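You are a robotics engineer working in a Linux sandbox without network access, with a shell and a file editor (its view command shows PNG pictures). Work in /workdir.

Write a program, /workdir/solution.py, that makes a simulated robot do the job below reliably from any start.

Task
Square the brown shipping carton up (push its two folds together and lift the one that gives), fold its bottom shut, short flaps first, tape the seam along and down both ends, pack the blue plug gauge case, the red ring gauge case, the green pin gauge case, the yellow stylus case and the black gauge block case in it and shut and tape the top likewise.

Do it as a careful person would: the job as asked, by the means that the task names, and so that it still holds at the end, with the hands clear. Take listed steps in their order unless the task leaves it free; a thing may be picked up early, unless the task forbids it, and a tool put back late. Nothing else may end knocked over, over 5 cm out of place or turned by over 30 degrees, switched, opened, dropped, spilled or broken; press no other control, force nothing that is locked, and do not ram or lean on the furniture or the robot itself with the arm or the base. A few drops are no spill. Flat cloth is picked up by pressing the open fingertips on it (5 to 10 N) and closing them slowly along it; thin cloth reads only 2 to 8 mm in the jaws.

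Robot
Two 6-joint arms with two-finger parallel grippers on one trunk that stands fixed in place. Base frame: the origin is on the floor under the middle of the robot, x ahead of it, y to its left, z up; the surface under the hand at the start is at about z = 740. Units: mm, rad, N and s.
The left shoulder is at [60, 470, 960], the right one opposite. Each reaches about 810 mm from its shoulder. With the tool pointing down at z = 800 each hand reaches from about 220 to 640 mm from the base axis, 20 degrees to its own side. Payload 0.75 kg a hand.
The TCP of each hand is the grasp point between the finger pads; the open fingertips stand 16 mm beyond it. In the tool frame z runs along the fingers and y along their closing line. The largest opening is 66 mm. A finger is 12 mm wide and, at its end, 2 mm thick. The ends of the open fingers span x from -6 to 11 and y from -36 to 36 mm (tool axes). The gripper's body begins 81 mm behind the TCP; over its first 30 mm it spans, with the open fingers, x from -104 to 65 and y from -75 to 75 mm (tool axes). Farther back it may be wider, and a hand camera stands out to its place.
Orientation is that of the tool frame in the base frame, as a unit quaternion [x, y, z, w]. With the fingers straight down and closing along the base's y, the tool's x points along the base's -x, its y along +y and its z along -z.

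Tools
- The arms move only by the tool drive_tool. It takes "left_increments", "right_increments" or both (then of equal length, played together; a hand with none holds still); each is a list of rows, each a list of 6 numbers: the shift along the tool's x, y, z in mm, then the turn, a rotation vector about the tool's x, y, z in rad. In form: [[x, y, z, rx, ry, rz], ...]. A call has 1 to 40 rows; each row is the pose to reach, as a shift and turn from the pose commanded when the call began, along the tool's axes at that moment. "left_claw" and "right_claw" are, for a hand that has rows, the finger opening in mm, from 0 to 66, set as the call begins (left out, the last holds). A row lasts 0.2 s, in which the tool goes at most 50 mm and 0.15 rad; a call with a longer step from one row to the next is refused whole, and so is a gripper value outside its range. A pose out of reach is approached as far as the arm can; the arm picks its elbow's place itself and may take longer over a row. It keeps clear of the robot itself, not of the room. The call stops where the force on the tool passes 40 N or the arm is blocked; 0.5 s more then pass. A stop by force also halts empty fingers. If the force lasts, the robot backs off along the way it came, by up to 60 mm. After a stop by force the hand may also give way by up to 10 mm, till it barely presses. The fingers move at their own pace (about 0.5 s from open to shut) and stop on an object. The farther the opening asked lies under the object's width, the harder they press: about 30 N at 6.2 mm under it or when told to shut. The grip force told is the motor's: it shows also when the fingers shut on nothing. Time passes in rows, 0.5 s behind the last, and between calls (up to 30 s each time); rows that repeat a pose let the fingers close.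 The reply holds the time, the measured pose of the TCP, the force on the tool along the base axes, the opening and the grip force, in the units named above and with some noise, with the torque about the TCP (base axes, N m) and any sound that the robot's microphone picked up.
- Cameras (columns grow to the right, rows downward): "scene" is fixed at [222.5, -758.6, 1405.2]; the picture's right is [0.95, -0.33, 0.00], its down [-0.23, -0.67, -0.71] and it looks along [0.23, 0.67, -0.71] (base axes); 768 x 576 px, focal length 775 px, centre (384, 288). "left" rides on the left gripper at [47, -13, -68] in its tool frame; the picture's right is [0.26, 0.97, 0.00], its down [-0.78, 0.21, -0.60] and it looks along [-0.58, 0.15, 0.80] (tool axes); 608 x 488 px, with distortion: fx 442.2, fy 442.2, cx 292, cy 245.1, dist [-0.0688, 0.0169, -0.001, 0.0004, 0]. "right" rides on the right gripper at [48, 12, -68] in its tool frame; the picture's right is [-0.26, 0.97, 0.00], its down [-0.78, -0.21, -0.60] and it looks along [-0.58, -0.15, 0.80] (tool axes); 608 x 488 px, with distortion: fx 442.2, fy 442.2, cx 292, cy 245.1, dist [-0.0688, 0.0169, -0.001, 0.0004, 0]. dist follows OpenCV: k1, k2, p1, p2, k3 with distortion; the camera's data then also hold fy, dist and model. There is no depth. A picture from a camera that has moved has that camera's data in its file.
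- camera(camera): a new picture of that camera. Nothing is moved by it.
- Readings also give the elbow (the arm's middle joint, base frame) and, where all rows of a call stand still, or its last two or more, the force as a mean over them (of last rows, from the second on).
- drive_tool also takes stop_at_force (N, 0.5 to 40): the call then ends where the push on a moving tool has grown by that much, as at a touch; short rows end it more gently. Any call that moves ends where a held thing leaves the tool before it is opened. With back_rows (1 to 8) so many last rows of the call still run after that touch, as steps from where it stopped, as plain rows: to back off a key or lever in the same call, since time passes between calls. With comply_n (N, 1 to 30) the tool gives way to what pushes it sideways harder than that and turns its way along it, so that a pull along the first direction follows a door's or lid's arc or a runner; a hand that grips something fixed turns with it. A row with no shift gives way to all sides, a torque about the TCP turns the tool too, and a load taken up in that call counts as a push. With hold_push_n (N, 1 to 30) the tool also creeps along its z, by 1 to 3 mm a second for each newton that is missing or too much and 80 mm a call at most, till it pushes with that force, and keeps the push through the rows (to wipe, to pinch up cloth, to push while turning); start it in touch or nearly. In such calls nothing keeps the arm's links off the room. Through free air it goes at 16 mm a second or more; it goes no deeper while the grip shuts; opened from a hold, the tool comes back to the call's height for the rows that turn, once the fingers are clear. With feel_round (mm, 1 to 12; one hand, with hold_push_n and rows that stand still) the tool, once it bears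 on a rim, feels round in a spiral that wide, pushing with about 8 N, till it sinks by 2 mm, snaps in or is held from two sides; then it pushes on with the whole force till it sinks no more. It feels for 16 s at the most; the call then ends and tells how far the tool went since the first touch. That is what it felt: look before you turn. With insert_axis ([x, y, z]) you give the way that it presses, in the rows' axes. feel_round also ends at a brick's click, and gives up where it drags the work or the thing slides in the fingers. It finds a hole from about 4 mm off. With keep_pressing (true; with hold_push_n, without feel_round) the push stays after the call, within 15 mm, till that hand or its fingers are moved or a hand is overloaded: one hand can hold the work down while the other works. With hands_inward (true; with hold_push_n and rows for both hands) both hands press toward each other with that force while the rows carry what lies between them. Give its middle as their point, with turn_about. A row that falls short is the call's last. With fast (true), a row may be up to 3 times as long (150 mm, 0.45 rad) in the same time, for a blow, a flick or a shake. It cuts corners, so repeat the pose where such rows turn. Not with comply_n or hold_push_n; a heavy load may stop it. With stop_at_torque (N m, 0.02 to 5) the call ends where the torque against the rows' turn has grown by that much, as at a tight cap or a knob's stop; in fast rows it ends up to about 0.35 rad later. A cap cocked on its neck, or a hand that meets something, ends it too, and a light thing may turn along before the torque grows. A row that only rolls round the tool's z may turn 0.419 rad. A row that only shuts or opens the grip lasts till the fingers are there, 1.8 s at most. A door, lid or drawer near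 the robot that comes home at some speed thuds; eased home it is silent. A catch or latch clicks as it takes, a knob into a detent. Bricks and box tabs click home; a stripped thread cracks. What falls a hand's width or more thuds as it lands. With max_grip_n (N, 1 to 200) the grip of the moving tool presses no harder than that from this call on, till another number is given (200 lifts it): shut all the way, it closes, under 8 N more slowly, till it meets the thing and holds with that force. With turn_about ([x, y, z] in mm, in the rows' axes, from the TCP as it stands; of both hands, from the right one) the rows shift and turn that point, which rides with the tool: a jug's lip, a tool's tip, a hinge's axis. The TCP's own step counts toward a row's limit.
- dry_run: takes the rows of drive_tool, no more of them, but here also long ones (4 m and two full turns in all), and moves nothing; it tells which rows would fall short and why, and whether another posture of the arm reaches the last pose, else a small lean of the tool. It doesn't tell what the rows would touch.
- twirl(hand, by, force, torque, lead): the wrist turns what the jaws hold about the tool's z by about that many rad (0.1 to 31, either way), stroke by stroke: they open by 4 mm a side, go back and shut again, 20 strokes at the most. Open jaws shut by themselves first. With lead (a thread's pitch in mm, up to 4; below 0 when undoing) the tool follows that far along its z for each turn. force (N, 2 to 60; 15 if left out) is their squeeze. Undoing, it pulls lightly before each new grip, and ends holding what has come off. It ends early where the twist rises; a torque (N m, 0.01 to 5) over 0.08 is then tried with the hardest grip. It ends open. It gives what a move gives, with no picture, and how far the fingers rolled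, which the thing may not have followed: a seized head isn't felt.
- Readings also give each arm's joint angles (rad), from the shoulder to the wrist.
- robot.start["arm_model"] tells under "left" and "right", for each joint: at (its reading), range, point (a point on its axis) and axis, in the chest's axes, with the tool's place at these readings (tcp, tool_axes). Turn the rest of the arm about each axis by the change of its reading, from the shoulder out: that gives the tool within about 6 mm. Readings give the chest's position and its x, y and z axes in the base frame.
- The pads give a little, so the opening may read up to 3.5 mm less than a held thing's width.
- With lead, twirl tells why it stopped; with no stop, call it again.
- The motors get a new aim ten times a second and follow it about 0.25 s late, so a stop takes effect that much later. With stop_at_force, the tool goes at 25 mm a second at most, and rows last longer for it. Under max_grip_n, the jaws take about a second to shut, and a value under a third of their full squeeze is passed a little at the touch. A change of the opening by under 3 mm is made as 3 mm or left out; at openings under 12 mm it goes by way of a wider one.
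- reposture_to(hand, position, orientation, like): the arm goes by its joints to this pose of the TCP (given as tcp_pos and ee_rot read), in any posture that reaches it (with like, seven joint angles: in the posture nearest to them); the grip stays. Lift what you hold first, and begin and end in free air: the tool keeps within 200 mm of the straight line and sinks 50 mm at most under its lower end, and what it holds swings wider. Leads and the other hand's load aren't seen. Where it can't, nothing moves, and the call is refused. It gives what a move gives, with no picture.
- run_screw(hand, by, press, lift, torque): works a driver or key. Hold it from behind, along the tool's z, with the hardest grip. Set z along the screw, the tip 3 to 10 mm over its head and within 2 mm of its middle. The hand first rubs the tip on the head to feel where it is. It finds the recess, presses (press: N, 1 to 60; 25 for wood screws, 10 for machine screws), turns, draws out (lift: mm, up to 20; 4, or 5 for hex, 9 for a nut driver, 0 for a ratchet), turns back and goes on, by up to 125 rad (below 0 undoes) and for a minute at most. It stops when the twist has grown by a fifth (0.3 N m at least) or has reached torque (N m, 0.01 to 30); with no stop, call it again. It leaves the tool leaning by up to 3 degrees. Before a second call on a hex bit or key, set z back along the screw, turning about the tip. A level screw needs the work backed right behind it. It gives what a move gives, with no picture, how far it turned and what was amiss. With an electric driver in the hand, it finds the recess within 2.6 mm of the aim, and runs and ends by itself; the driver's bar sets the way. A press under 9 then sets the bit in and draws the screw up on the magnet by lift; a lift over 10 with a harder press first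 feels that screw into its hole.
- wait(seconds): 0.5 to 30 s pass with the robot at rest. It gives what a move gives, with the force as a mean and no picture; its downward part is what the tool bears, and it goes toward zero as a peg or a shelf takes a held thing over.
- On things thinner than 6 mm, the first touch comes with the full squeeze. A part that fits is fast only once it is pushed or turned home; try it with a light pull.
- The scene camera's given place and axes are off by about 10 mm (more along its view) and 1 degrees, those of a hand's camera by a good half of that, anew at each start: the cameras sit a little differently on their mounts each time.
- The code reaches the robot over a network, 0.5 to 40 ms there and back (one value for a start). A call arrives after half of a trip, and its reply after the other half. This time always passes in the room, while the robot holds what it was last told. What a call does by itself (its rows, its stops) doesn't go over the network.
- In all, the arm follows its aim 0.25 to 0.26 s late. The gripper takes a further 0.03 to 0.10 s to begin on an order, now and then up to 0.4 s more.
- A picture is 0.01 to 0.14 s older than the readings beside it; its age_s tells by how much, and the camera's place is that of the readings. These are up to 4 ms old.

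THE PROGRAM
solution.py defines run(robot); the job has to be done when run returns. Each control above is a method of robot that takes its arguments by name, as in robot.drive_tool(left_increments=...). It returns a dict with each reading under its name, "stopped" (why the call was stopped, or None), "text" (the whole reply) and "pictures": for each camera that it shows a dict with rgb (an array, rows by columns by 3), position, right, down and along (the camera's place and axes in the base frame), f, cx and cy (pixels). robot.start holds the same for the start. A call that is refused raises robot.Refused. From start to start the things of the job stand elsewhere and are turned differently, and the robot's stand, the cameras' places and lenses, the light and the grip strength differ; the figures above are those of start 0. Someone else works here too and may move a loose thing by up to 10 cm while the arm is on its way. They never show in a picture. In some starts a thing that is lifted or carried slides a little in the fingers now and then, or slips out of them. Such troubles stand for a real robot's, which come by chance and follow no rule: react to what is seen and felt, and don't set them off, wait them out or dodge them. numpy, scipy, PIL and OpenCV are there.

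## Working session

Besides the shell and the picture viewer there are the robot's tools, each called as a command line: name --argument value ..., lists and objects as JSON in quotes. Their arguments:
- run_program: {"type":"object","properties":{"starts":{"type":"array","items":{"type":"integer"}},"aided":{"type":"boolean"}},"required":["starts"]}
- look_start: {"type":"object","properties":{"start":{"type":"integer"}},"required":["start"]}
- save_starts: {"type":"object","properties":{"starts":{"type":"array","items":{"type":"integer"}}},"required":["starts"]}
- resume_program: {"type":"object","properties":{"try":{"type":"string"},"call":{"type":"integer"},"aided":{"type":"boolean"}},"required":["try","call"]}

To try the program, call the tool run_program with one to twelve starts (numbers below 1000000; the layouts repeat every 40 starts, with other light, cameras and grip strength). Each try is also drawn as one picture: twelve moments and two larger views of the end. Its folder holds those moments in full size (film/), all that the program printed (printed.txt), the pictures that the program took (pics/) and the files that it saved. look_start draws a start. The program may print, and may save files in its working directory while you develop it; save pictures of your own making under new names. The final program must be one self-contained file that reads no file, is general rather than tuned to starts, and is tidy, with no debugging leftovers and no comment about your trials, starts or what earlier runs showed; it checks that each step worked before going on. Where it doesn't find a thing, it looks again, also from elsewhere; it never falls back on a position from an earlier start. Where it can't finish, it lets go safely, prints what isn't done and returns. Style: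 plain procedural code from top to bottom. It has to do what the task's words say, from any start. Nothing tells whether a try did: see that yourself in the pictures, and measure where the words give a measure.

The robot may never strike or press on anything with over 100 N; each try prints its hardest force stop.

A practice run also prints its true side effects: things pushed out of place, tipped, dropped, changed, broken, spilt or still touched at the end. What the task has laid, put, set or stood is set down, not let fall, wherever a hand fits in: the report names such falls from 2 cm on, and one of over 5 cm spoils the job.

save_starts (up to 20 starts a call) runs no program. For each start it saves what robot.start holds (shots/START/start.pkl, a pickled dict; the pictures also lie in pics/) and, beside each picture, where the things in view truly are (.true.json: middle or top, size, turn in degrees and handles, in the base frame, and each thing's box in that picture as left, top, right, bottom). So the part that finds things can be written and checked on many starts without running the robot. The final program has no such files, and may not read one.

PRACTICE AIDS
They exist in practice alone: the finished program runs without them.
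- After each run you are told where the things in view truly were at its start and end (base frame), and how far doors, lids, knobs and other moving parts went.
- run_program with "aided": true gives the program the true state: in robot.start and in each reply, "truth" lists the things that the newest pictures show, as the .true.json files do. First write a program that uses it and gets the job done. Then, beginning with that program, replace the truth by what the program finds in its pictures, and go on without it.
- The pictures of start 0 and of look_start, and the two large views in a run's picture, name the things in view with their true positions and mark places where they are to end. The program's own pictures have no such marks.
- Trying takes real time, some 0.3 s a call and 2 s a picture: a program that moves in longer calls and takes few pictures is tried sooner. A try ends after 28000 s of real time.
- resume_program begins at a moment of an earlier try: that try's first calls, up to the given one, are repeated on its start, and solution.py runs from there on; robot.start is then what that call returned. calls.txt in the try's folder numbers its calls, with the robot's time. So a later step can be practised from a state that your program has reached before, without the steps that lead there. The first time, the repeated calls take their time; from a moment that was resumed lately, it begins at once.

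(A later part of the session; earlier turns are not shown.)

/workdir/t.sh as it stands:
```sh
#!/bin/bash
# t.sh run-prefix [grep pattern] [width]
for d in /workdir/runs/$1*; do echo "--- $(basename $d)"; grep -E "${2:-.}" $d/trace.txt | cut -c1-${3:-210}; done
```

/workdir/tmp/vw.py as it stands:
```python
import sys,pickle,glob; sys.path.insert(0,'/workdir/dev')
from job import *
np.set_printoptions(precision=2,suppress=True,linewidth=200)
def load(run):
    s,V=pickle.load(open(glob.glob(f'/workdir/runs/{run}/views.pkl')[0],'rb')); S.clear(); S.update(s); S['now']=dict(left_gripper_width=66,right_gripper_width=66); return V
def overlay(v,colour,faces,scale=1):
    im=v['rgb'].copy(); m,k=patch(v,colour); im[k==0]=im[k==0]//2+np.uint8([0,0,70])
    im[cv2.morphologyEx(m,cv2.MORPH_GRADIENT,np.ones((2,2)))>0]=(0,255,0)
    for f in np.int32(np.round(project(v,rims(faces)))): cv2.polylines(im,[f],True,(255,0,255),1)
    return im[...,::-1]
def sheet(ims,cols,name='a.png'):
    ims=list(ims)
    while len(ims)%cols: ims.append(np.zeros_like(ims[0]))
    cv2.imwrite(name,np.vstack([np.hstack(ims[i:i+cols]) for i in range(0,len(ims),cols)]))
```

```bash
cd /workdir; ./t.sh 064 | tail -n +8; grep -c ok tmp/mock.log; grep FAIL tmp/mock.log | cut -c1-330
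```

```text
#92 stand_up r[467 -168 1018] e[1 -1 -2] F[-9 -7 -4] w30   | LW=84 M[385 -156 871] y-0 t0,90 
   . 96 locate flaps [386 -156] [0 83 1 0 1 -2] q0.91 | LW=84 M[385 -156 871] y-0 t0,90
=== step 4 fold_short call 96 t=223 real 56
#99 approach<fold_short l[410 18 949] e[0 1 -4] F[-5 6 -2] w66 r[408 -329 951] e[-1 0 -1] F[0 0 -3] w66   | LW=84 M[386 -156 871] y-0 t0,90 
#100 fold_short l[411 -34 877] e[1 -4 7] F[7 -13 3] w66 r[409 -278 872] e[0 4 3] F[0 3 6] w66   | LBF=143 LW=87 RBF=148 M[386 -153 871] y-1 t0,90 
#101 fold_short l[409 -33 878] e[-1 -3 8] F[3 -5 0] w66 r[409 -280 869] e[0 1 -1] F[-1 1 3] w66   | LBF=142 LW=86 RBF=154 M[386 -153 871] y-1 t-0,90 
#102 fold_short l[411 -47 931] e[1 0 -1] F[6 -10 2] w66 r[409 -264 930] e[0 0 -2] F[0 0 -3] w66   | LBF=95 LW=88 RBF=96 M[386 -154 871] y-2 t-0,90 
#103 fold_short l[410 -34 1016] e[0 0 -1] F[-2 1 -4] w66 r[408 -276 1013] e[-1 0 -3] F[0 0 -3] w66   | LBF=95 LW=88 RBF=96 M[386 -154 871] y-2 t-0,90 
=== step 5 fold_long call 103 t=260 real 138
   . 107 locate flaps [387 -150] [-2 88 0 93 1 89] q0.80 | LBF=95 LW=88 RBF=96 M[386 -154 871] y-2 t-0,90
#110 approach<fold_long l[281 -102 983] e[-1 0 2] F[-2 4 -2] w0 r[496 -97 977] e[0 2 -5] F[9 6 1] w0   | LBF=95 LW=88 RBF=96 M[386 -154 871] y-2 t-0,90 
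#111 fold_long l[368 -104 926] e[1 0 3] F[0 -3 11] w0 r[411 -106 926] e[1 1 2] F[3 1 16] w0   | BBF=90 FBF=90 LBF=90 LW=88 RBF=94 M[385 -157 871] y-7 t-0,90 
#112 fold_long l[369 -104 926] e[2 1 3] F[1 0 12] w0 r[411 -106 926] e[1 1 2] F[2 0 14] w0   | BBF=90 FBF=90 LBF=91 LW=88 RBF=94 M[385 -157 871] y-7 t-0,90 
#113 fold_long l[343 -104 968] e[0 0 -2] F[4 -7 -1] w0 r[433 -100 968] e[-1 -1 -1] F[-6 -3 -1] w0   | BBF=53 FBF=53 LBF=89 LW=88 RBF=94 M[385 -156 871] y-7 t-0,90 
#114 fold_long l[322 -104 1031] e[0 -1 -2] F[0 0 -4] w0 r[452 -99 1031] e[-2 0 -1] F[-7 -4 -3] w0   | BBF=53 FBF=53 LBF=89 LW=88 RBF=94 M[385 -156 871] y-7 t-0,90 
=== step 6 take_gun call 114 t=307 real 238
   . 116 gun [439 -513 5] [86 80] [437 -513 769] y4
   . 118 again [-4 0 0] 0.71
#119 take_gun r[339 -538 762] e[-1 0 0] F[1 -1 3] w54   | BBF=53 FBF=53 LBF=89 LW=88 RBF=94 M[385 -156 871] y-7 t-0,90 
#120 take_gun r[339 -538 762] e[-1 0 -1] F[3 0 5] w22   | BBF=53 FBF=53 LBF=89 LW=88 RBF=94 M[385 -156 871] y-7 t-0,90 
#121 take_gun r[411 -533 1047] e[0 -1 -5] F[2 -2 -7] w22   | BBF=53 FBF=53 LBF=89 LW=88 RBF=94 M[385 -156 871] y-7 t-0,90 roller[497 -564 824] sw-11 rock1 rel[391 162 -99]
#122 take_gun r[377 -420 907] e[0 0 -3] F[5 1 0] w22   | BBF=53 FBF=53 LBF=89 LW=88 RBF=94 M[385 -156 871] y-7 t-0,90 roller[467 -427 931] sw24 rock1 rel[258 115 7]
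#124 measure_gun<take_gun r[377 -420 910] e[0 1 0] F[-4 1 -10] w22   | BBF=53 FBF=53 LBF=89 LW=88 RBF=94 M[385 -156 871] y-7 t-0,90 roller[383 -422 916] sw24 rock1 rel[264 31 -7]
#126 measure_gun<take_gun r[378 -420 911] e[0 0 1] F[-6 0 -9] w22   | BBF=53 FBF=53 RBF=94 RW=88 M[385 -156 871] y-7 t-0,90 roller[383 -417 919] sw24 rock1 rel[259 31 -5]
   . 127 held [25 247 -3 2] 0.72 roller[383 -417 919] sw24 rock1 rel[259 31 -5]
=== step 7 tape call 127 t=338 real 304
   . 131 locate flaps [386 -159] [-6 87 53 90 54 92] q0.90 | BBF=53 FBF=53 LBF=89 LW=88 RBF=94 M[385 -156 871] y-7 t-0,90
#133 approach<tape l[398 -80 927] e[3 0 6] F[3 -3 17] w66   | BBF=90 FBF=90 LBF=90 LW=88 RBF=94 M[386 -156 871] y-7 t-0,90 roller[384 -419 920] sw25 rock1 rel[261 31 -4]
#134 tape r[374 -234 983] e[-6 -56 9] F[-4 -3 -9] w22   | BBF=90 FBF=90 LBF=90 LW=88 RBF=94 M[386 -156 871] y-7 t-0,90 roller[375 -240 982] sw25 rock1 rel[85 -1 58]
#135 tape r[379 -178 972] e[0 0 -1] F[-5 -4 -9] w22   | BBF=90 FBF=90 LBF=90 LW=88 RBF=94 M[386 -156 871] y-7 t-0,90 roller[383 -184 971] sw24 rock1 rel[28 0 47]
#136 tape r[371 -263 915] e[5 32 0] F[0 2 7] w23  rip, rip, rip | BBF=90 FBF=90 LBF=91 LW=88 RBF=94 M[386 -156 871] y-7 t-0,90 roller[370 -245 935] sw26 rock-6 rel[90 -5 11]
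#137 tape r[364 -305 903] e[-2 -10 -11] F[-2 3 -6] w23  rip | BBF=90 FBF=90 LBF=91 LW=88 RBF=94 M[386 -156 871] y-7 t-0,90 roller[366 -330 884] sw24 rock7 rel[174 2 -40]
#138 tape r[369 -269 904] e[1 1 2] F[-3 -8 1] w23  rip, rip | BBF=90 FBF=90 LBF=91 LW=88 RBF=94 M[388 -154 871] y-7 t-0,90 roller[372 -286 878] sw24 rock7 rel[133 0 -46]
#139 tape r[371 -262 890] e[1 -3 -1] F[0 -9 -5] w23  snap | BBF=90 FBF=90 LBF=91 LW=88 RBF=94 M[388 -154 871] y-6 t-0,90 roller[371 -291 874] sw24 rock7 rel[138 -1 -50]
   . 139 rip, rip, ripriprip, ripsnap
#140 tape r[353 -427 911] e[2 0 1] F[1 -1 0] w23   | BBF=90 FBF=90 LBF=91 LW=88 RBF=94 M[388 -154 871] y-7 t-0,90 roller[357 -454 913] sw24 rock6 rel[301 3 -10]
#141 tape l[398 -79 969] e[2 1 -1] F[-1 1 -4] w66   | BBF=90 FBF=90 LBF=91 LW=88 RBF=94 M[387 -153 871] y-6 t-0,90 roller[357 -451 912] sw24 rock5 rel[300 1 -12]
=== step 8 tape call 141 t=390 real 405
   . 145 locate flaps [392 -153] [-3 87 91 82 93 83] q0.73 | BBF=90 FBF=90 LBF=91 LW=88 RBF=94 M[387 -153 871] y-6 t-0,90
#147 approach<tape l[337 -80 929] e[1 0 6] F[0 0 22] w0   | BBF=90 FBF=90 LBF=91 LW=88 RBF=94 M[388 -153 871] y-6 t-0,90 roller[354 -451 910] sw24 rock5 rel[300 -1 -13]
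#148 tape r[398 27 901] e[1 0 12] F[-5 -7 -10] w22   | BBF=90 FBF=90 LBF=91 LW=88 RBF=94 M[387 -153 871] y-6 t-0,90 roller[402 4 895] sw24 rock5 rel[-157 -2 -29]
#149 tape r[398 26 887] e[0 0 -2] F[-4 -8 -9] w22   | BBF=90 FBF=90 LBF=91 LW=88 RBF=94 M[387 -153 871] y-6 t-0,90 roller[402 4 882] sw24 rock5 rel[-158 -2 -41]
#150 tape r[390 -117 928] e[12 173 13] F[4 5 9] w23  rip, rip, rip, rip | BBF=90 FBF=90 LBF=91 LW=88 RBF=94 M[387 -153 871] y-6 t-0,90 roller[402 -93 935] sw23 rock-6 rel[-61 9 11]
#151 tape r[383 -258 916] e[4 32 1] F[0 2 6] w23  rip, snap | BBF=90 FBF=90 LBF=91 LW=88 RBF=94 M[387 -153 871] y-6 t-0,90 roller[395 -238 934] sw22 rock-7 rel[84 17 11]
#152 tape r[380 -290 916] e[1 0 1] F[-3 4 -1] w23   | BBF=90 FBF=90 LBF=91 LW=88 RBF=94 M[387 -153 871] y-6 t-0,90 roller[394 -270 935] sw22 rock-7 rel[116 19 11]
#153 tape r[382 -266 902] e[1 -1 0] F[-1 -10 3] w24   | BBF=90 FBF=90 LBF=91 LW=88 RBF=94 M[391 -151 871] y-5 t-0,90 roller[395 -285 869] sw22 rock8 rel[133 15 -55]
#154 tape r[383 -257 889] e[2 -3 -1] F[0 -8 -5] w24   | BBF=90 FBF=90 LBF=91 LW=88 RBF=94 M[391 -150 871] y-4 t-0,90 roller[394 -289 867] sw22 rock9 rel[138 14 -56]
   . 154 rip, rip, rip, riprip, snap
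#155 tape r[371 -422 910] e[0 1 0] F[4 -1 0] w23   | BBF=90 FBF=90 LBF=91 LW=88 RBF=94 M[391 -150 871] y-4 t-0,90 roller[383 -446 907] sw23 rock5 rel[295 14 -17]
#156 tape l[339 -79 971] e[3 2 -2] F[0 0 -3] w0   | BBF=90 FBF=90 LBF=91 LW=88 RBF=94 M[390 -150 871] y-4 t-0,90 roller[384 -445 906] sw23 rock5 rel[294 16 -18]
=== step 9 lay_gun call 156 t=445 real 539
#157 lay_gun r[587 -563 769] e[2 1 4] F[1 0 -1] w22   | BBF=90 FBF=90 LBF=91 LW=88 RBF=94 M[390 -150 871] y-4 t-0,90 roller[595 -575 765] sw24 rock2 rel[407 238 -158]
#158 lay_gun r[352 -533 839] e[22 1 75] F[1 0 2] w22   | BBF=90 FBF=90 LBF=91 LW=88 RBF=94 M[390 -150 871] y-4 t0,90 roller[589 -569 770] sw-60 rock1 rel[402 231 -153]
#159 lay_gun r[331 -535 765] e[2 -1 0] F[2 0 2] w22   | BBF=90 FBF=90 LBF=91 LW=88 RBF=94 M[390 -150 871] y-4 t0,90 roller[581 -569 769] sw-79 rock1 rel[402 223 -155]
#160 lay_gun r[330 -534 763] e[0 -1 -1] F[1 0 3] w50   | BBF=90 FBF=90 LBF=91 LW=88 RBF=94 M[390 -150 871] y-4 t0,90 
#161 lay_gun r[331 -535 852] e[1 -1 -2] F[0 -1 -4] w50   | BBF=90 FBF=90 LBF=91 LW=88 RBF=94 M[390 -150 871] y-4 t0,90 
   . 163 gun [442 -517 1] [90 97] [439 -517 769] y0
=== step 10 turn_over call 163 t=466 real 591
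   . 167 locate flaps [393 -148] [-5 88 82 90 92 86] q0.84 | BBF=90 FBF=90 LBF=91 LW=88 RBF=94 M[390 -151 871] y-5 t-0,90
   . 167 place [385 -165 0] 16.74
#170 approach<quarter_turn l[444 -19 882] e[-1 1 -4] F[-2 1 2] w40 r[423 -283 886] e[1 1 -1] F[-4 0 2] w40   | BBF=90 FBF=90 LBF=91 LW=88 RBF=94 M[390 -150 871] y-5 t0,90 
#171 quarter_turn<turn_over l[445 -32 885] e[0 -1 -2] F[-7 6 2] w40 r[424 -273 886] e[1 -1 -1] F[-4 -1 2] w40   | BBF=90 FBF=90 LBF=91 LW=88 RBF=94 M[390 -149 871] y-4 t0,90 
#172 quarter_turn<turn_over l[445 -34 885] e[1 -1 -1] F[-7 16 5] w40 r[425 -271 886] e[2 -1 0] F[-2 -11 2] w40   | BBF=90 FBF=90 LBF=90 LW=88 RBF=94 M[392 -147 871] y-4 t-0,90 
#173 quarter_turn<turn_over l[330 -46 872] e[0 0 -3] F[1 8 1] w40 r[329 -283 874] e[-1 0 -1] F[2 -8 2] w40   | BBF=90 FBF=90 LBF=90 LW=88 RBF=92 M[344 -163 829] y-0 t-1,-0 
#174 quarter_turn<turn_over l[330 -46 868] e[0 0 5] F[-4 17 8] w40 r[330 -284 864] e[0 0 0] F[-5 -10 8] w40   | BBF=90 FBF=90 LBF=90 LW=88 RBF=92 M[343 -163 824] y-0 t0,0 
#175 quarter_turn<turn_over l[329 -33 864] e[-1 -1 0] F[4 -5 -4] w40 r[331 -297 864] e[1 0 -1] F[0 1 1] w40   | BBF=90 FBF=90 LBF=90 LW=88 RBF=92 M[343 -164 824] y-0 t0,0 
   . 179 locate side [343 -164] [-1 87 88 90 88 87] q0.92 | BBF=90 FBF=90 LBF=90 LW=88 RBF=92 M[343 -163 824] y-0 t0,0
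   . 179 place [385 -210 0] 12.56
#182 approach<quarter_turn l[377 -31 870] e[1 1 -1] F[-2 2 3] w40 r[374 -297 871] e[0 0 -1] F[3 0 2] w40   | BBF=90 FBF=90 LBF=90 LW=88 RBF=92 M[343 -164 824] y-0 t0,0 
#183 quarter_turn<turn_over l[375 -43 870] e[-1 1 -2] F[-4 5 3] w40 r[373 -286 870] e[-1 -1 -1] F[3 -1 0] w40   | BBF=90 FBF=90 LBF=90 LW=88 RBF=92 M[343 -164 824] y-0 t0,0 
#184 quarter_turn<turn_over l[375 -45 868] e[-1 0 -3] F[-4 12 3] w40 r[373 -284 869] e[-1 -1 -2] F[1 -10 1] w40   | BBF=90 FBF=90 LBF=90 LW=88 RBF=92 M[343 -163 824] y-0 t0,0 
#185 quarter_turn<turn_over l[339 -90 833] e[1 1 -2] F[-4 13 3] w40 r[336 -328 837] e[-1 1 2] F[0 -8 3] w40   | BBF=90 FBF=90 LBF=90 LW=88 RBF=90 M[377 -208 800] y-1 t0,-84 
#186 quarter_turn<turn_over l[339 -91 823] e[1 0 -1] F[-3 12 3] w40 r[336 -329 823] e[-1 0 0] F[-3 -6 4] w40   | BBF=90 FBF=90 LBF=90 LW=88 RBF=90 M[381 -209 793] y-1 t0,-90 
#187 quarter_turn<turn_over l[337 -77 823] e[0 0 -2] F[4 -5 -4] w40 r[335 -342 823] e[-2 1 -1] F[-3 2 1] w40   | BBF=90 FBF=90 LBF=90 LW=88 RBF=90 M[381 -209 793] y-1 t0,-90 
   . 191 locate bottom [379 -209] [-1 92 3 1 0 2] q0.82 | BBF=90 FBF=90 LBF=90 LW=88 RBF=90 M[381 -209 793] y-1 t0,-90
=== step 11 spread call 191 t=531 real 728
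#194 approach<spread l[317 -173 910] e[-2 0 1] F[2 -2 3] w0 r[441 -160 908] e[0 0 -1] F[1 0 3] w0   | BBF=90 FBF=90 LBF=90 LW=88 RBF=90 M[381 -209 793] y-1 t0,-90 
#195 spread l[274 -170 904] e[12 2 8] F[9 -8 0] w0 r[491 -157 897] e[-6 5 1] F[-12 -2 1] w0   | BBF=90 BTF=-28 FBF=90 FTF=-33 LBF=90 LW=88 RBF=90 M[380 -204 793] y2 t-0,-90 
#196 spread l[295 -171 907] e[0 1 -2] F[-5 9 1] w0 r[465 -162 906] e[1 -1 -3] F[8 3 0] w0   | BBF=90 BTF=-13 FBF=90 FTF=-15 LBF=90 LW=88 RBF=90 M[380 -205 793] y2 t0,-90 
#197 spread l[309 -174 978] e[-1 -2 -1] F[-6 11 -2] w0 r[449 -162 976] e[0 -1 -3] F[0 0 -3] w0   | BBF=90 BTF=-12 FBF=90 FTF=-15 LBF=90 LW=88 RBF=90 M[380 -205 793] y2 t0,-90 
   . 201 locate bottom [383 -206] [4 90 -14 -1 -14 1] q0.84 | BBF=90 BTF=-12 FTF=-15 LW=88 M[380 -205 792] y2 t-0,-90
=== step 12 pack call 201 t=556 real 776
   . 201 relay blue (0, 0) [330 10 0] 0 14.19
   . 203 again blue [2 0 0] 0.9 [492 206 758] y-90
#204 take_case<relay l[495 206 754] e[-1 1 -2] F[1 -1 2] w66   | BTF=-12 FTF=-15 LBF=90 LW=88 M[380 -205 793] y2 t0,-90 
#205 take_case<relay l[498 206 756] e[2 0 1] F[0 -1 -3] w66   | BTF=-12 FTF=-15 LBF=90 LW=88 M[380 -205 793] y2 t0,-90 
#206 take_case<relay l[496 206 756] e[0 0 0] F[7 -4 -4] w66   | BTF=-12 FTF=-15 LBF=90 LW=88 M[380 -205 793] y2 t0,-90 
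#207 take_case<relay l[495 207 756] e[-1 1 1] F[6 -4 0] w35   | BTF=-12 FTF=-15 LBF=90 LW=88 M[380 -205 793] y2 t0,-90 
#208 take_case<relay l[495 206 826] e[-1 0 1] F[0 0 -4] w35   | BTF=-12 FTF=-15 LBF=90 LW=88 M[380 -205 793] y2 t0,-90 
#210 put_case<relay l[330 8 764] e[-2 -2 0] F[2 -3 1] w35   | BBF=90 BTF=-12 FBF=90 LBF=90 LW=88 M[380 -205 793] y2 t-0,-90 
#211 put_case<relay l[330 9 752] e[-2 -1 3] F[0 0 10] w35   | BBF=90 BTF=-12 FBF=90 LBF=90 LW=88 M[380 -205 793] y2 t-0,-90 
#212 put_case<relay l[329 10 747] e[-3 0 -2] F[0 2 1] w66   | BBF=90 BTF=-12 FBF=90 LBF=90 LW=88 M[380 -205 793] y2 t-0,-90 
#213 put_case<relay l[330 9 812] e[-2 -1 0] F[-1 2 -3] w66   | BBF=90 BTF=-12 FBF=90 LBF=90 LW=88 M[380 -205 793] y2 t-0,-90 
   . 217 again blue [-2 -2 0] 0.88 [327 10 754] y-90
#218 take_case<pack r[329 7 750] e[-1 -1 -2] F[0 -2 1] w66   | BBF=90 BTF=-12 FBF=90 FTF=-15 LW=88 RBF=90 M[380 -205 792] y2 t-0,-90 
#219 take_case<pack r[331 9 750] e[1 1 -2] F[-4 -8 3] w66   | BBF=90 BTF=-12 FBF=90 FTF=-15 LW=88 RBF=90 M[380 -205 792] y2 t-0,-90 
#220 take_case<pack r[329 8 751] e[-2 0 -1] F[4 9 -4] w66   | BBF=90 BTF=-12 FBF=90 FTF=-15 LW=88 RBF=90 M[380 -205 792] y2 t-0,-90 
#221 take_case<pack r[329 10 753] e[-1 2 2] F[-1 0 -3] w66   | BBF=90 BTF=-12 FBF=90 FTF=-15 LW=88 RBF=90 M[380 -205 792] y2 t-0,-90 
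#222 take_case<pack r[331 11 755] e[0 3 4] F[2 2 -1] w35   | BBF=90 BTF=-12 FBF=90 FTF=-15 LW=88 RBF=90 M[380 -205 792] y2 t-0,-90 
#223 take_case<pack r[330 8 822] e[-1 0 0] F[-1 0 -5] w35   | BBF=90 BTF=-12 FBF=90 FTF=-15 LW=88 RBF=90 M[380 -205 792] y2 t-0,-90 gun unseen
#226 put_case<pack r[412 -201 781] e[2 0 1] F[1 1 2] w35   | BBF=90 BTF=-12 FBF=90 FTF=-15 LW=88 RBF=90 M[380 -205 792] y2 t-0,-90 gun unseen
#227 put_case<pack r[414 -202 765] e[3 -1 4] F[-2 -4 12] w35   | BBF=90 BTF=-12 FBF=90 FTF=-15 LW=88 RBF=90 M[380 -205 792] y2 t-0,-90 gun unseen
#228 put_case<pack r[411 -204 759] e[1 -3 -2] F[-1 -1 1] w54   | BBF=90 BTF=-12 FBF=90 FTF=-15 LW=88 RBF=90 M[380 -205 792] y2 t-0,-90 
#229 put_case<pack r[412 -203 959] e[2 -2 -1] F[0 0 -4] w54   | BBF=90 BTF=-12 FBF=90 FTF=-15 LW=88 RBF=90 M[380 -205 792] y2 t-0,-90 
=== step 13 pack call 229 t=628 real 902
   . 229 relay red (180, 0) [330 30 90] 0 13.93
   . 231 again red [1 -2 1] 0.58 [439 -517 769] y0
  !!  Trouble('the red case has been moved') ['pack:453', 'relay:440', 'take_case:400', 'check:15']
FAILED
15
0 FAIL 10 turn_over[] there is no room for the carton ['turn_over:355', 'best_place:199'] T389 cpu8 | plan [15 -40] 0 0 8; plan [0 0] 0 0 8; place [385 -165 0] 19; place [385 -165 0] 15
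1 FAIL 9 lay_gun[] the right arm cannot go there [-0.02 -0.31  0.2   0.01  1.31 -0.04] [0.09 0.95 1.57 0.04 1.64 0.1 ] ['lay_gun:326'] T326 cpu3 | plan [-60 -70] 0 0 15; plan [0 0] 0 0 15; place [415 -165 0] 15
2 FAIL 12 pack['blue'] there is no place to hand the blue case over ['pack:453', 'relay:438'] T456 cpu10 | plan [-105 -70] 12 0 8; plan [0 0] 0 0 8; place [415 -165 0] 8; place [415 -135 0] 13; place [415 -105 0] 7
4 FAIL 9 lay_gun[] the right arm cannot go there [-0.25 -0.38  0.22  0.01  1.29 -0.06] [0.13 0.9  1.65 0.05 1.63 0.13] ['lay_gun:326'] T325 cpu2 | plan [0 0] 0 0 4; place [400 -165 0] 17
5 FAIL 9 lay_gun[] the right arm cannot go there [-0.17 -0.19  1.41  0.    0.05 -2.66] [-0.14  0.27  2.53  2.62  0.95 -0.03] ['lay_gun:328'] T337 cpu3 | plan [-60 -40] 0 0 12; plan [0 0] 0 0 12; place [385 -165 0] 20
7 FAIL 4 fold_short[] the left arm cannot go there [ 0.9   0.61  0.2  -0.07  1.    0.87] [1.01 1.15 1.06 0.13 1.41 1.  ] ['fold_short:229'] T124 cpu2 | plan [-90 -20] 0 0 11; plan [0 0] 0 0 11; place [400 -195 0] 10
8 FAIL 22 lay_gun[] the right arm cannot go there [ 0.03 -0.35  1.56 -1.6   0.17  0.14] [ 0.15  0.13  2.66 -0.08  0.96  1.7 ] ['lay_gun:328'] T986 cpu9 | plan [0 0] 0 0 7; place [355 -135 0] 13; place [355 -165 0] 13; place [385 -150 0] 12; relay blue [0 0] [310 50 330] 0 11; relay red [0 0] [310 50 330] 0 11; relay green [0 0] 
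9 FAIL 9 lay_gun[] the right arm cannot go there [-0.06 -0.32  0.21  0.    1.41 -0.  ] [0.11 0.94 1.57 0.05 1.73 0.12] ['lay_gun:326'] T331 cpu3 | plan [-60 -20] 0 0 10; plan [0 0] 0 0 10; place [385 -165 0] 20
10 FAIL 10 turn_over[] there is no room for the carton ['turn_over:355', 'best_place:199'] T385 cpu7 | plan [0 0] 0 0 9; place [385 -195 0] 14; place [385 -195 0] 13
11 FAIL 9 lay_gun[] the right arm cannot go there [-0.3  -0.37  1.61  0.04  0.02 -2.46] [-0.28  0.11  2.7   2.46  0.9  -0.03] ['lay_gun:328'] T323 cpu2 | plan [0 0] 0 0 7; place [385 -165 0] 22
12 FAIL 9 lay_gun[] the right arm cannot go there [-0.22 -0.33  0.2   0.02  1.4  -0.1 ] [0.13 0.91 1.59 0.05 1.72 0.14] ['lay_gun:326'] T333 cpu3 | plan [-75 -40] 0 0 13; plan [0 0] 0 0 13; place [385 -165 0] 19
13 FAIL 2 square[] the left hand has no room to slide the carton ['square:174', 'lay_out:167', 'slide:136'] T22 cpu1 | plan [-90 -50] 24 16 8
14 FAIL 12 pack['blue'] there is no place to hand the blue case over ['pack:453', 'relay:438'] T452 cpu7 | plan [-105 -30] 0 0 11; plan [0 0] 0 0 11; place [385 -165 0] 20; place [385 -210 0] 16; place [370 -165 0] 14
15 FAIL 4 fold_short[] the left arm cannot go there [1.03 0.93 0.2  0.   1.24 1.01] [1.05 1.   0.51 0.04 1.5  1.03] ['fold_short:233'] T152 cpu2 | plan [-90 0] 0 8 8; plan [0 0] 0 8 8; place [370 -210 0] 16
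16 FAIL 12 pack['blue'] there is no place to hand the blue case over ['pack:453', 'relay:438'] T454 cpu8 | plan [-60 -20] 12 0 8; plan [0 0] 0 0 8; place [400 -165 0] 17; place [415 -135 0] 12; place [415 -165 8] 10
17 FAIL 17 fold_short[] the left arm cannot go there [ 1.05  0.68  0.21 -0.14  0.8   1.12] [1.13 1.3  1.19 0.01 1.32 1.2 ] ['fold_short:229'] T690 cpu12 | plan [0 -30] 0 0 0; plan [0 0] 0 0 0; place [385 -165 0] 22; place [385 -165 0] 14; place [340 -240 0] 2; relay blue [180 0] [270 -50 150] 0 10; relay red [0 0] [330 -30 270] 
18 FAIL 2 square[] the left hand has no room to slide the carton ['square:174', 'lay_out:167', 'slide:136'] T22 cpu1 | plan [-105 -30] 12 8 10
20 FAIL 12 pack['blue'] there is no place to hand the blue case over ['pack:453', 'relay:438'] T455 cpu10 | plan [-75 -10] 0 0 7; plan [0 0] 0 0 7; place [385 -195 0] 18; place [385 -195 0] 16; place [340 -180 0] 2
21 FAIL 10 turn_over[] there is no room for the carton ['turn_over:355', 'best_place:199'] T379 cpu7 | plan [0 0] 0 0 4; place [385 -180 0] 12; place [400 -180 0] 13
24 FAIL 9 lay_gun[] the right arm cannot go there [-0.07 -0.27  1.53 -2.8   0.04  0.02] [-0.05  0.19  2.61 -0.    0.92  2.82] ['lay_gun:328'] T333 cpu3 | plan [-30 -40] 0 0 10; plan [0 0] 0 0 10; place [385 -165 0] 14
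26 FAIL 18 fold_long[] the left arm cannot go there [ 1.38  1.1   0.19 -0.65  1.   -1.77] [ 1.41  1.17  0.53 -0.59  1.25 -1.63] ['fold_long:246'] T776 cpu13 | plan [0 0] 0 0 3; place [385 -165 0] 12; place [385 -165 0] 14; place [370 -225 8] 5; relay blue [180 0] [350 -30 150] 15 9; relay red [0 0] [310 -30 330] 0 8; relay yello
27 FAIL 10 turn_over[] no free way for the right arm ['turn_over:359', 'locate:65', 'look:53'] T420 cpu14 | plan [15 -10] 24 0 4; plan [0 0] 0 0 4; place [355 -165 0] 5; place [340 -90 -8] 12; place [355 -90 0] 6
28 FAIL 9 lay_gun[] the right arm cannot go there [-0.15 -0.17  1.42 -2.31  0.12  0.12] [-0.08  0.27  2.51 -0.05  0.92  2.41] ['lay_gun:328'] T333 cpu3 | plan [-15 -20] 0 0 10; plan [0 0] 0 0 10; place [385 -165 0] 21
30 FAIL 9 lay_gun[] the right arm cannot go there [-0.06 -0.46  1.61 -0.77  0.17  0.07] [ 0.03  0.08  2.77 -0.04  1.04  0.84] ['lay_gun:328'] T322 cpu2 | plan [0 0] 0 0 6; place [385 -150 0] 16
31 FAIL 9 lay_gun[] the right arm cannot go there [-0.24 -0.13  1.28  0.08  0.15 -2.08] [-0.15  0.34  2.43  1.96  0.99 -0.16] ['lay_gun:328'] T334 cpu3 | plan [-60 -30] 0 0 11; plan [0 0] 0 0 11; place [385 -165 0] 20
36 FAIL 12 pack['blue'] there is no place to hand the blue case over ['pack:453', 'relay:438'] T431 cpu10 | plan [0 0] 0 8 9; place [385 -165 0] 20; place [400 -165 0] 16; place [370 -165 8] 7
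```

```bash
cd /workdir/tmp; cat > v3.py <<'E'
from vw import *
V=load(sys.argv[1]); ns=list(map(int,sys.argv[3:]))
sheet([v['rgb'][...,::-1] for n in ns for v in V if v['n']==n],int(sys.argv[2]))
print([(v['n'],v['hand'][0]) for v in V])
E
python3 v3.py 064_start38 3 143 145 166 167 178 179; grep FAIL mock.log | tail -n +25 | cut -c1-200;  grep -c " ok" mock.log
```

```text
[(95, 'l'), (96, 'r'), (106, 'l'), (107, 'r'), (116, 'r'), (118, 'r'), (125, 'l'), (127, 'l'), (129, 'l'), (131, 'l'), (143, 'l'), (145, 'l'), (163, 'r'), (166, 'l'), (167, 'r'), (178, 'l'), (179, 'r'), (190, 'l'), (191, 'r'), (200, 'l'), (201, 'r'), (203, 'l'), (217, 'r'), (231, 'l')]
31 FAIL 9 lay_gun[] the right arm cannot go there [-0.24 -0.13  1.28  0.08  0.15 -2.08] [-0.15  0.34  2.43  1.96  0.99 -0.16] ['lay_gun:328'] T334 cpu3 | plan [-60 -30] 0 0 11; plan [0 0] 0 0 11; plac
36 FAIL 12 pack['blue'] there is no place to hand the blue case over ['pack:453', 'relay:438'] T431 cpu10 | plan [0 0] 0 8 9; place [385 -165 0] 20; place [400 -165 0] 16; place [370 -165 8] 7
14
```

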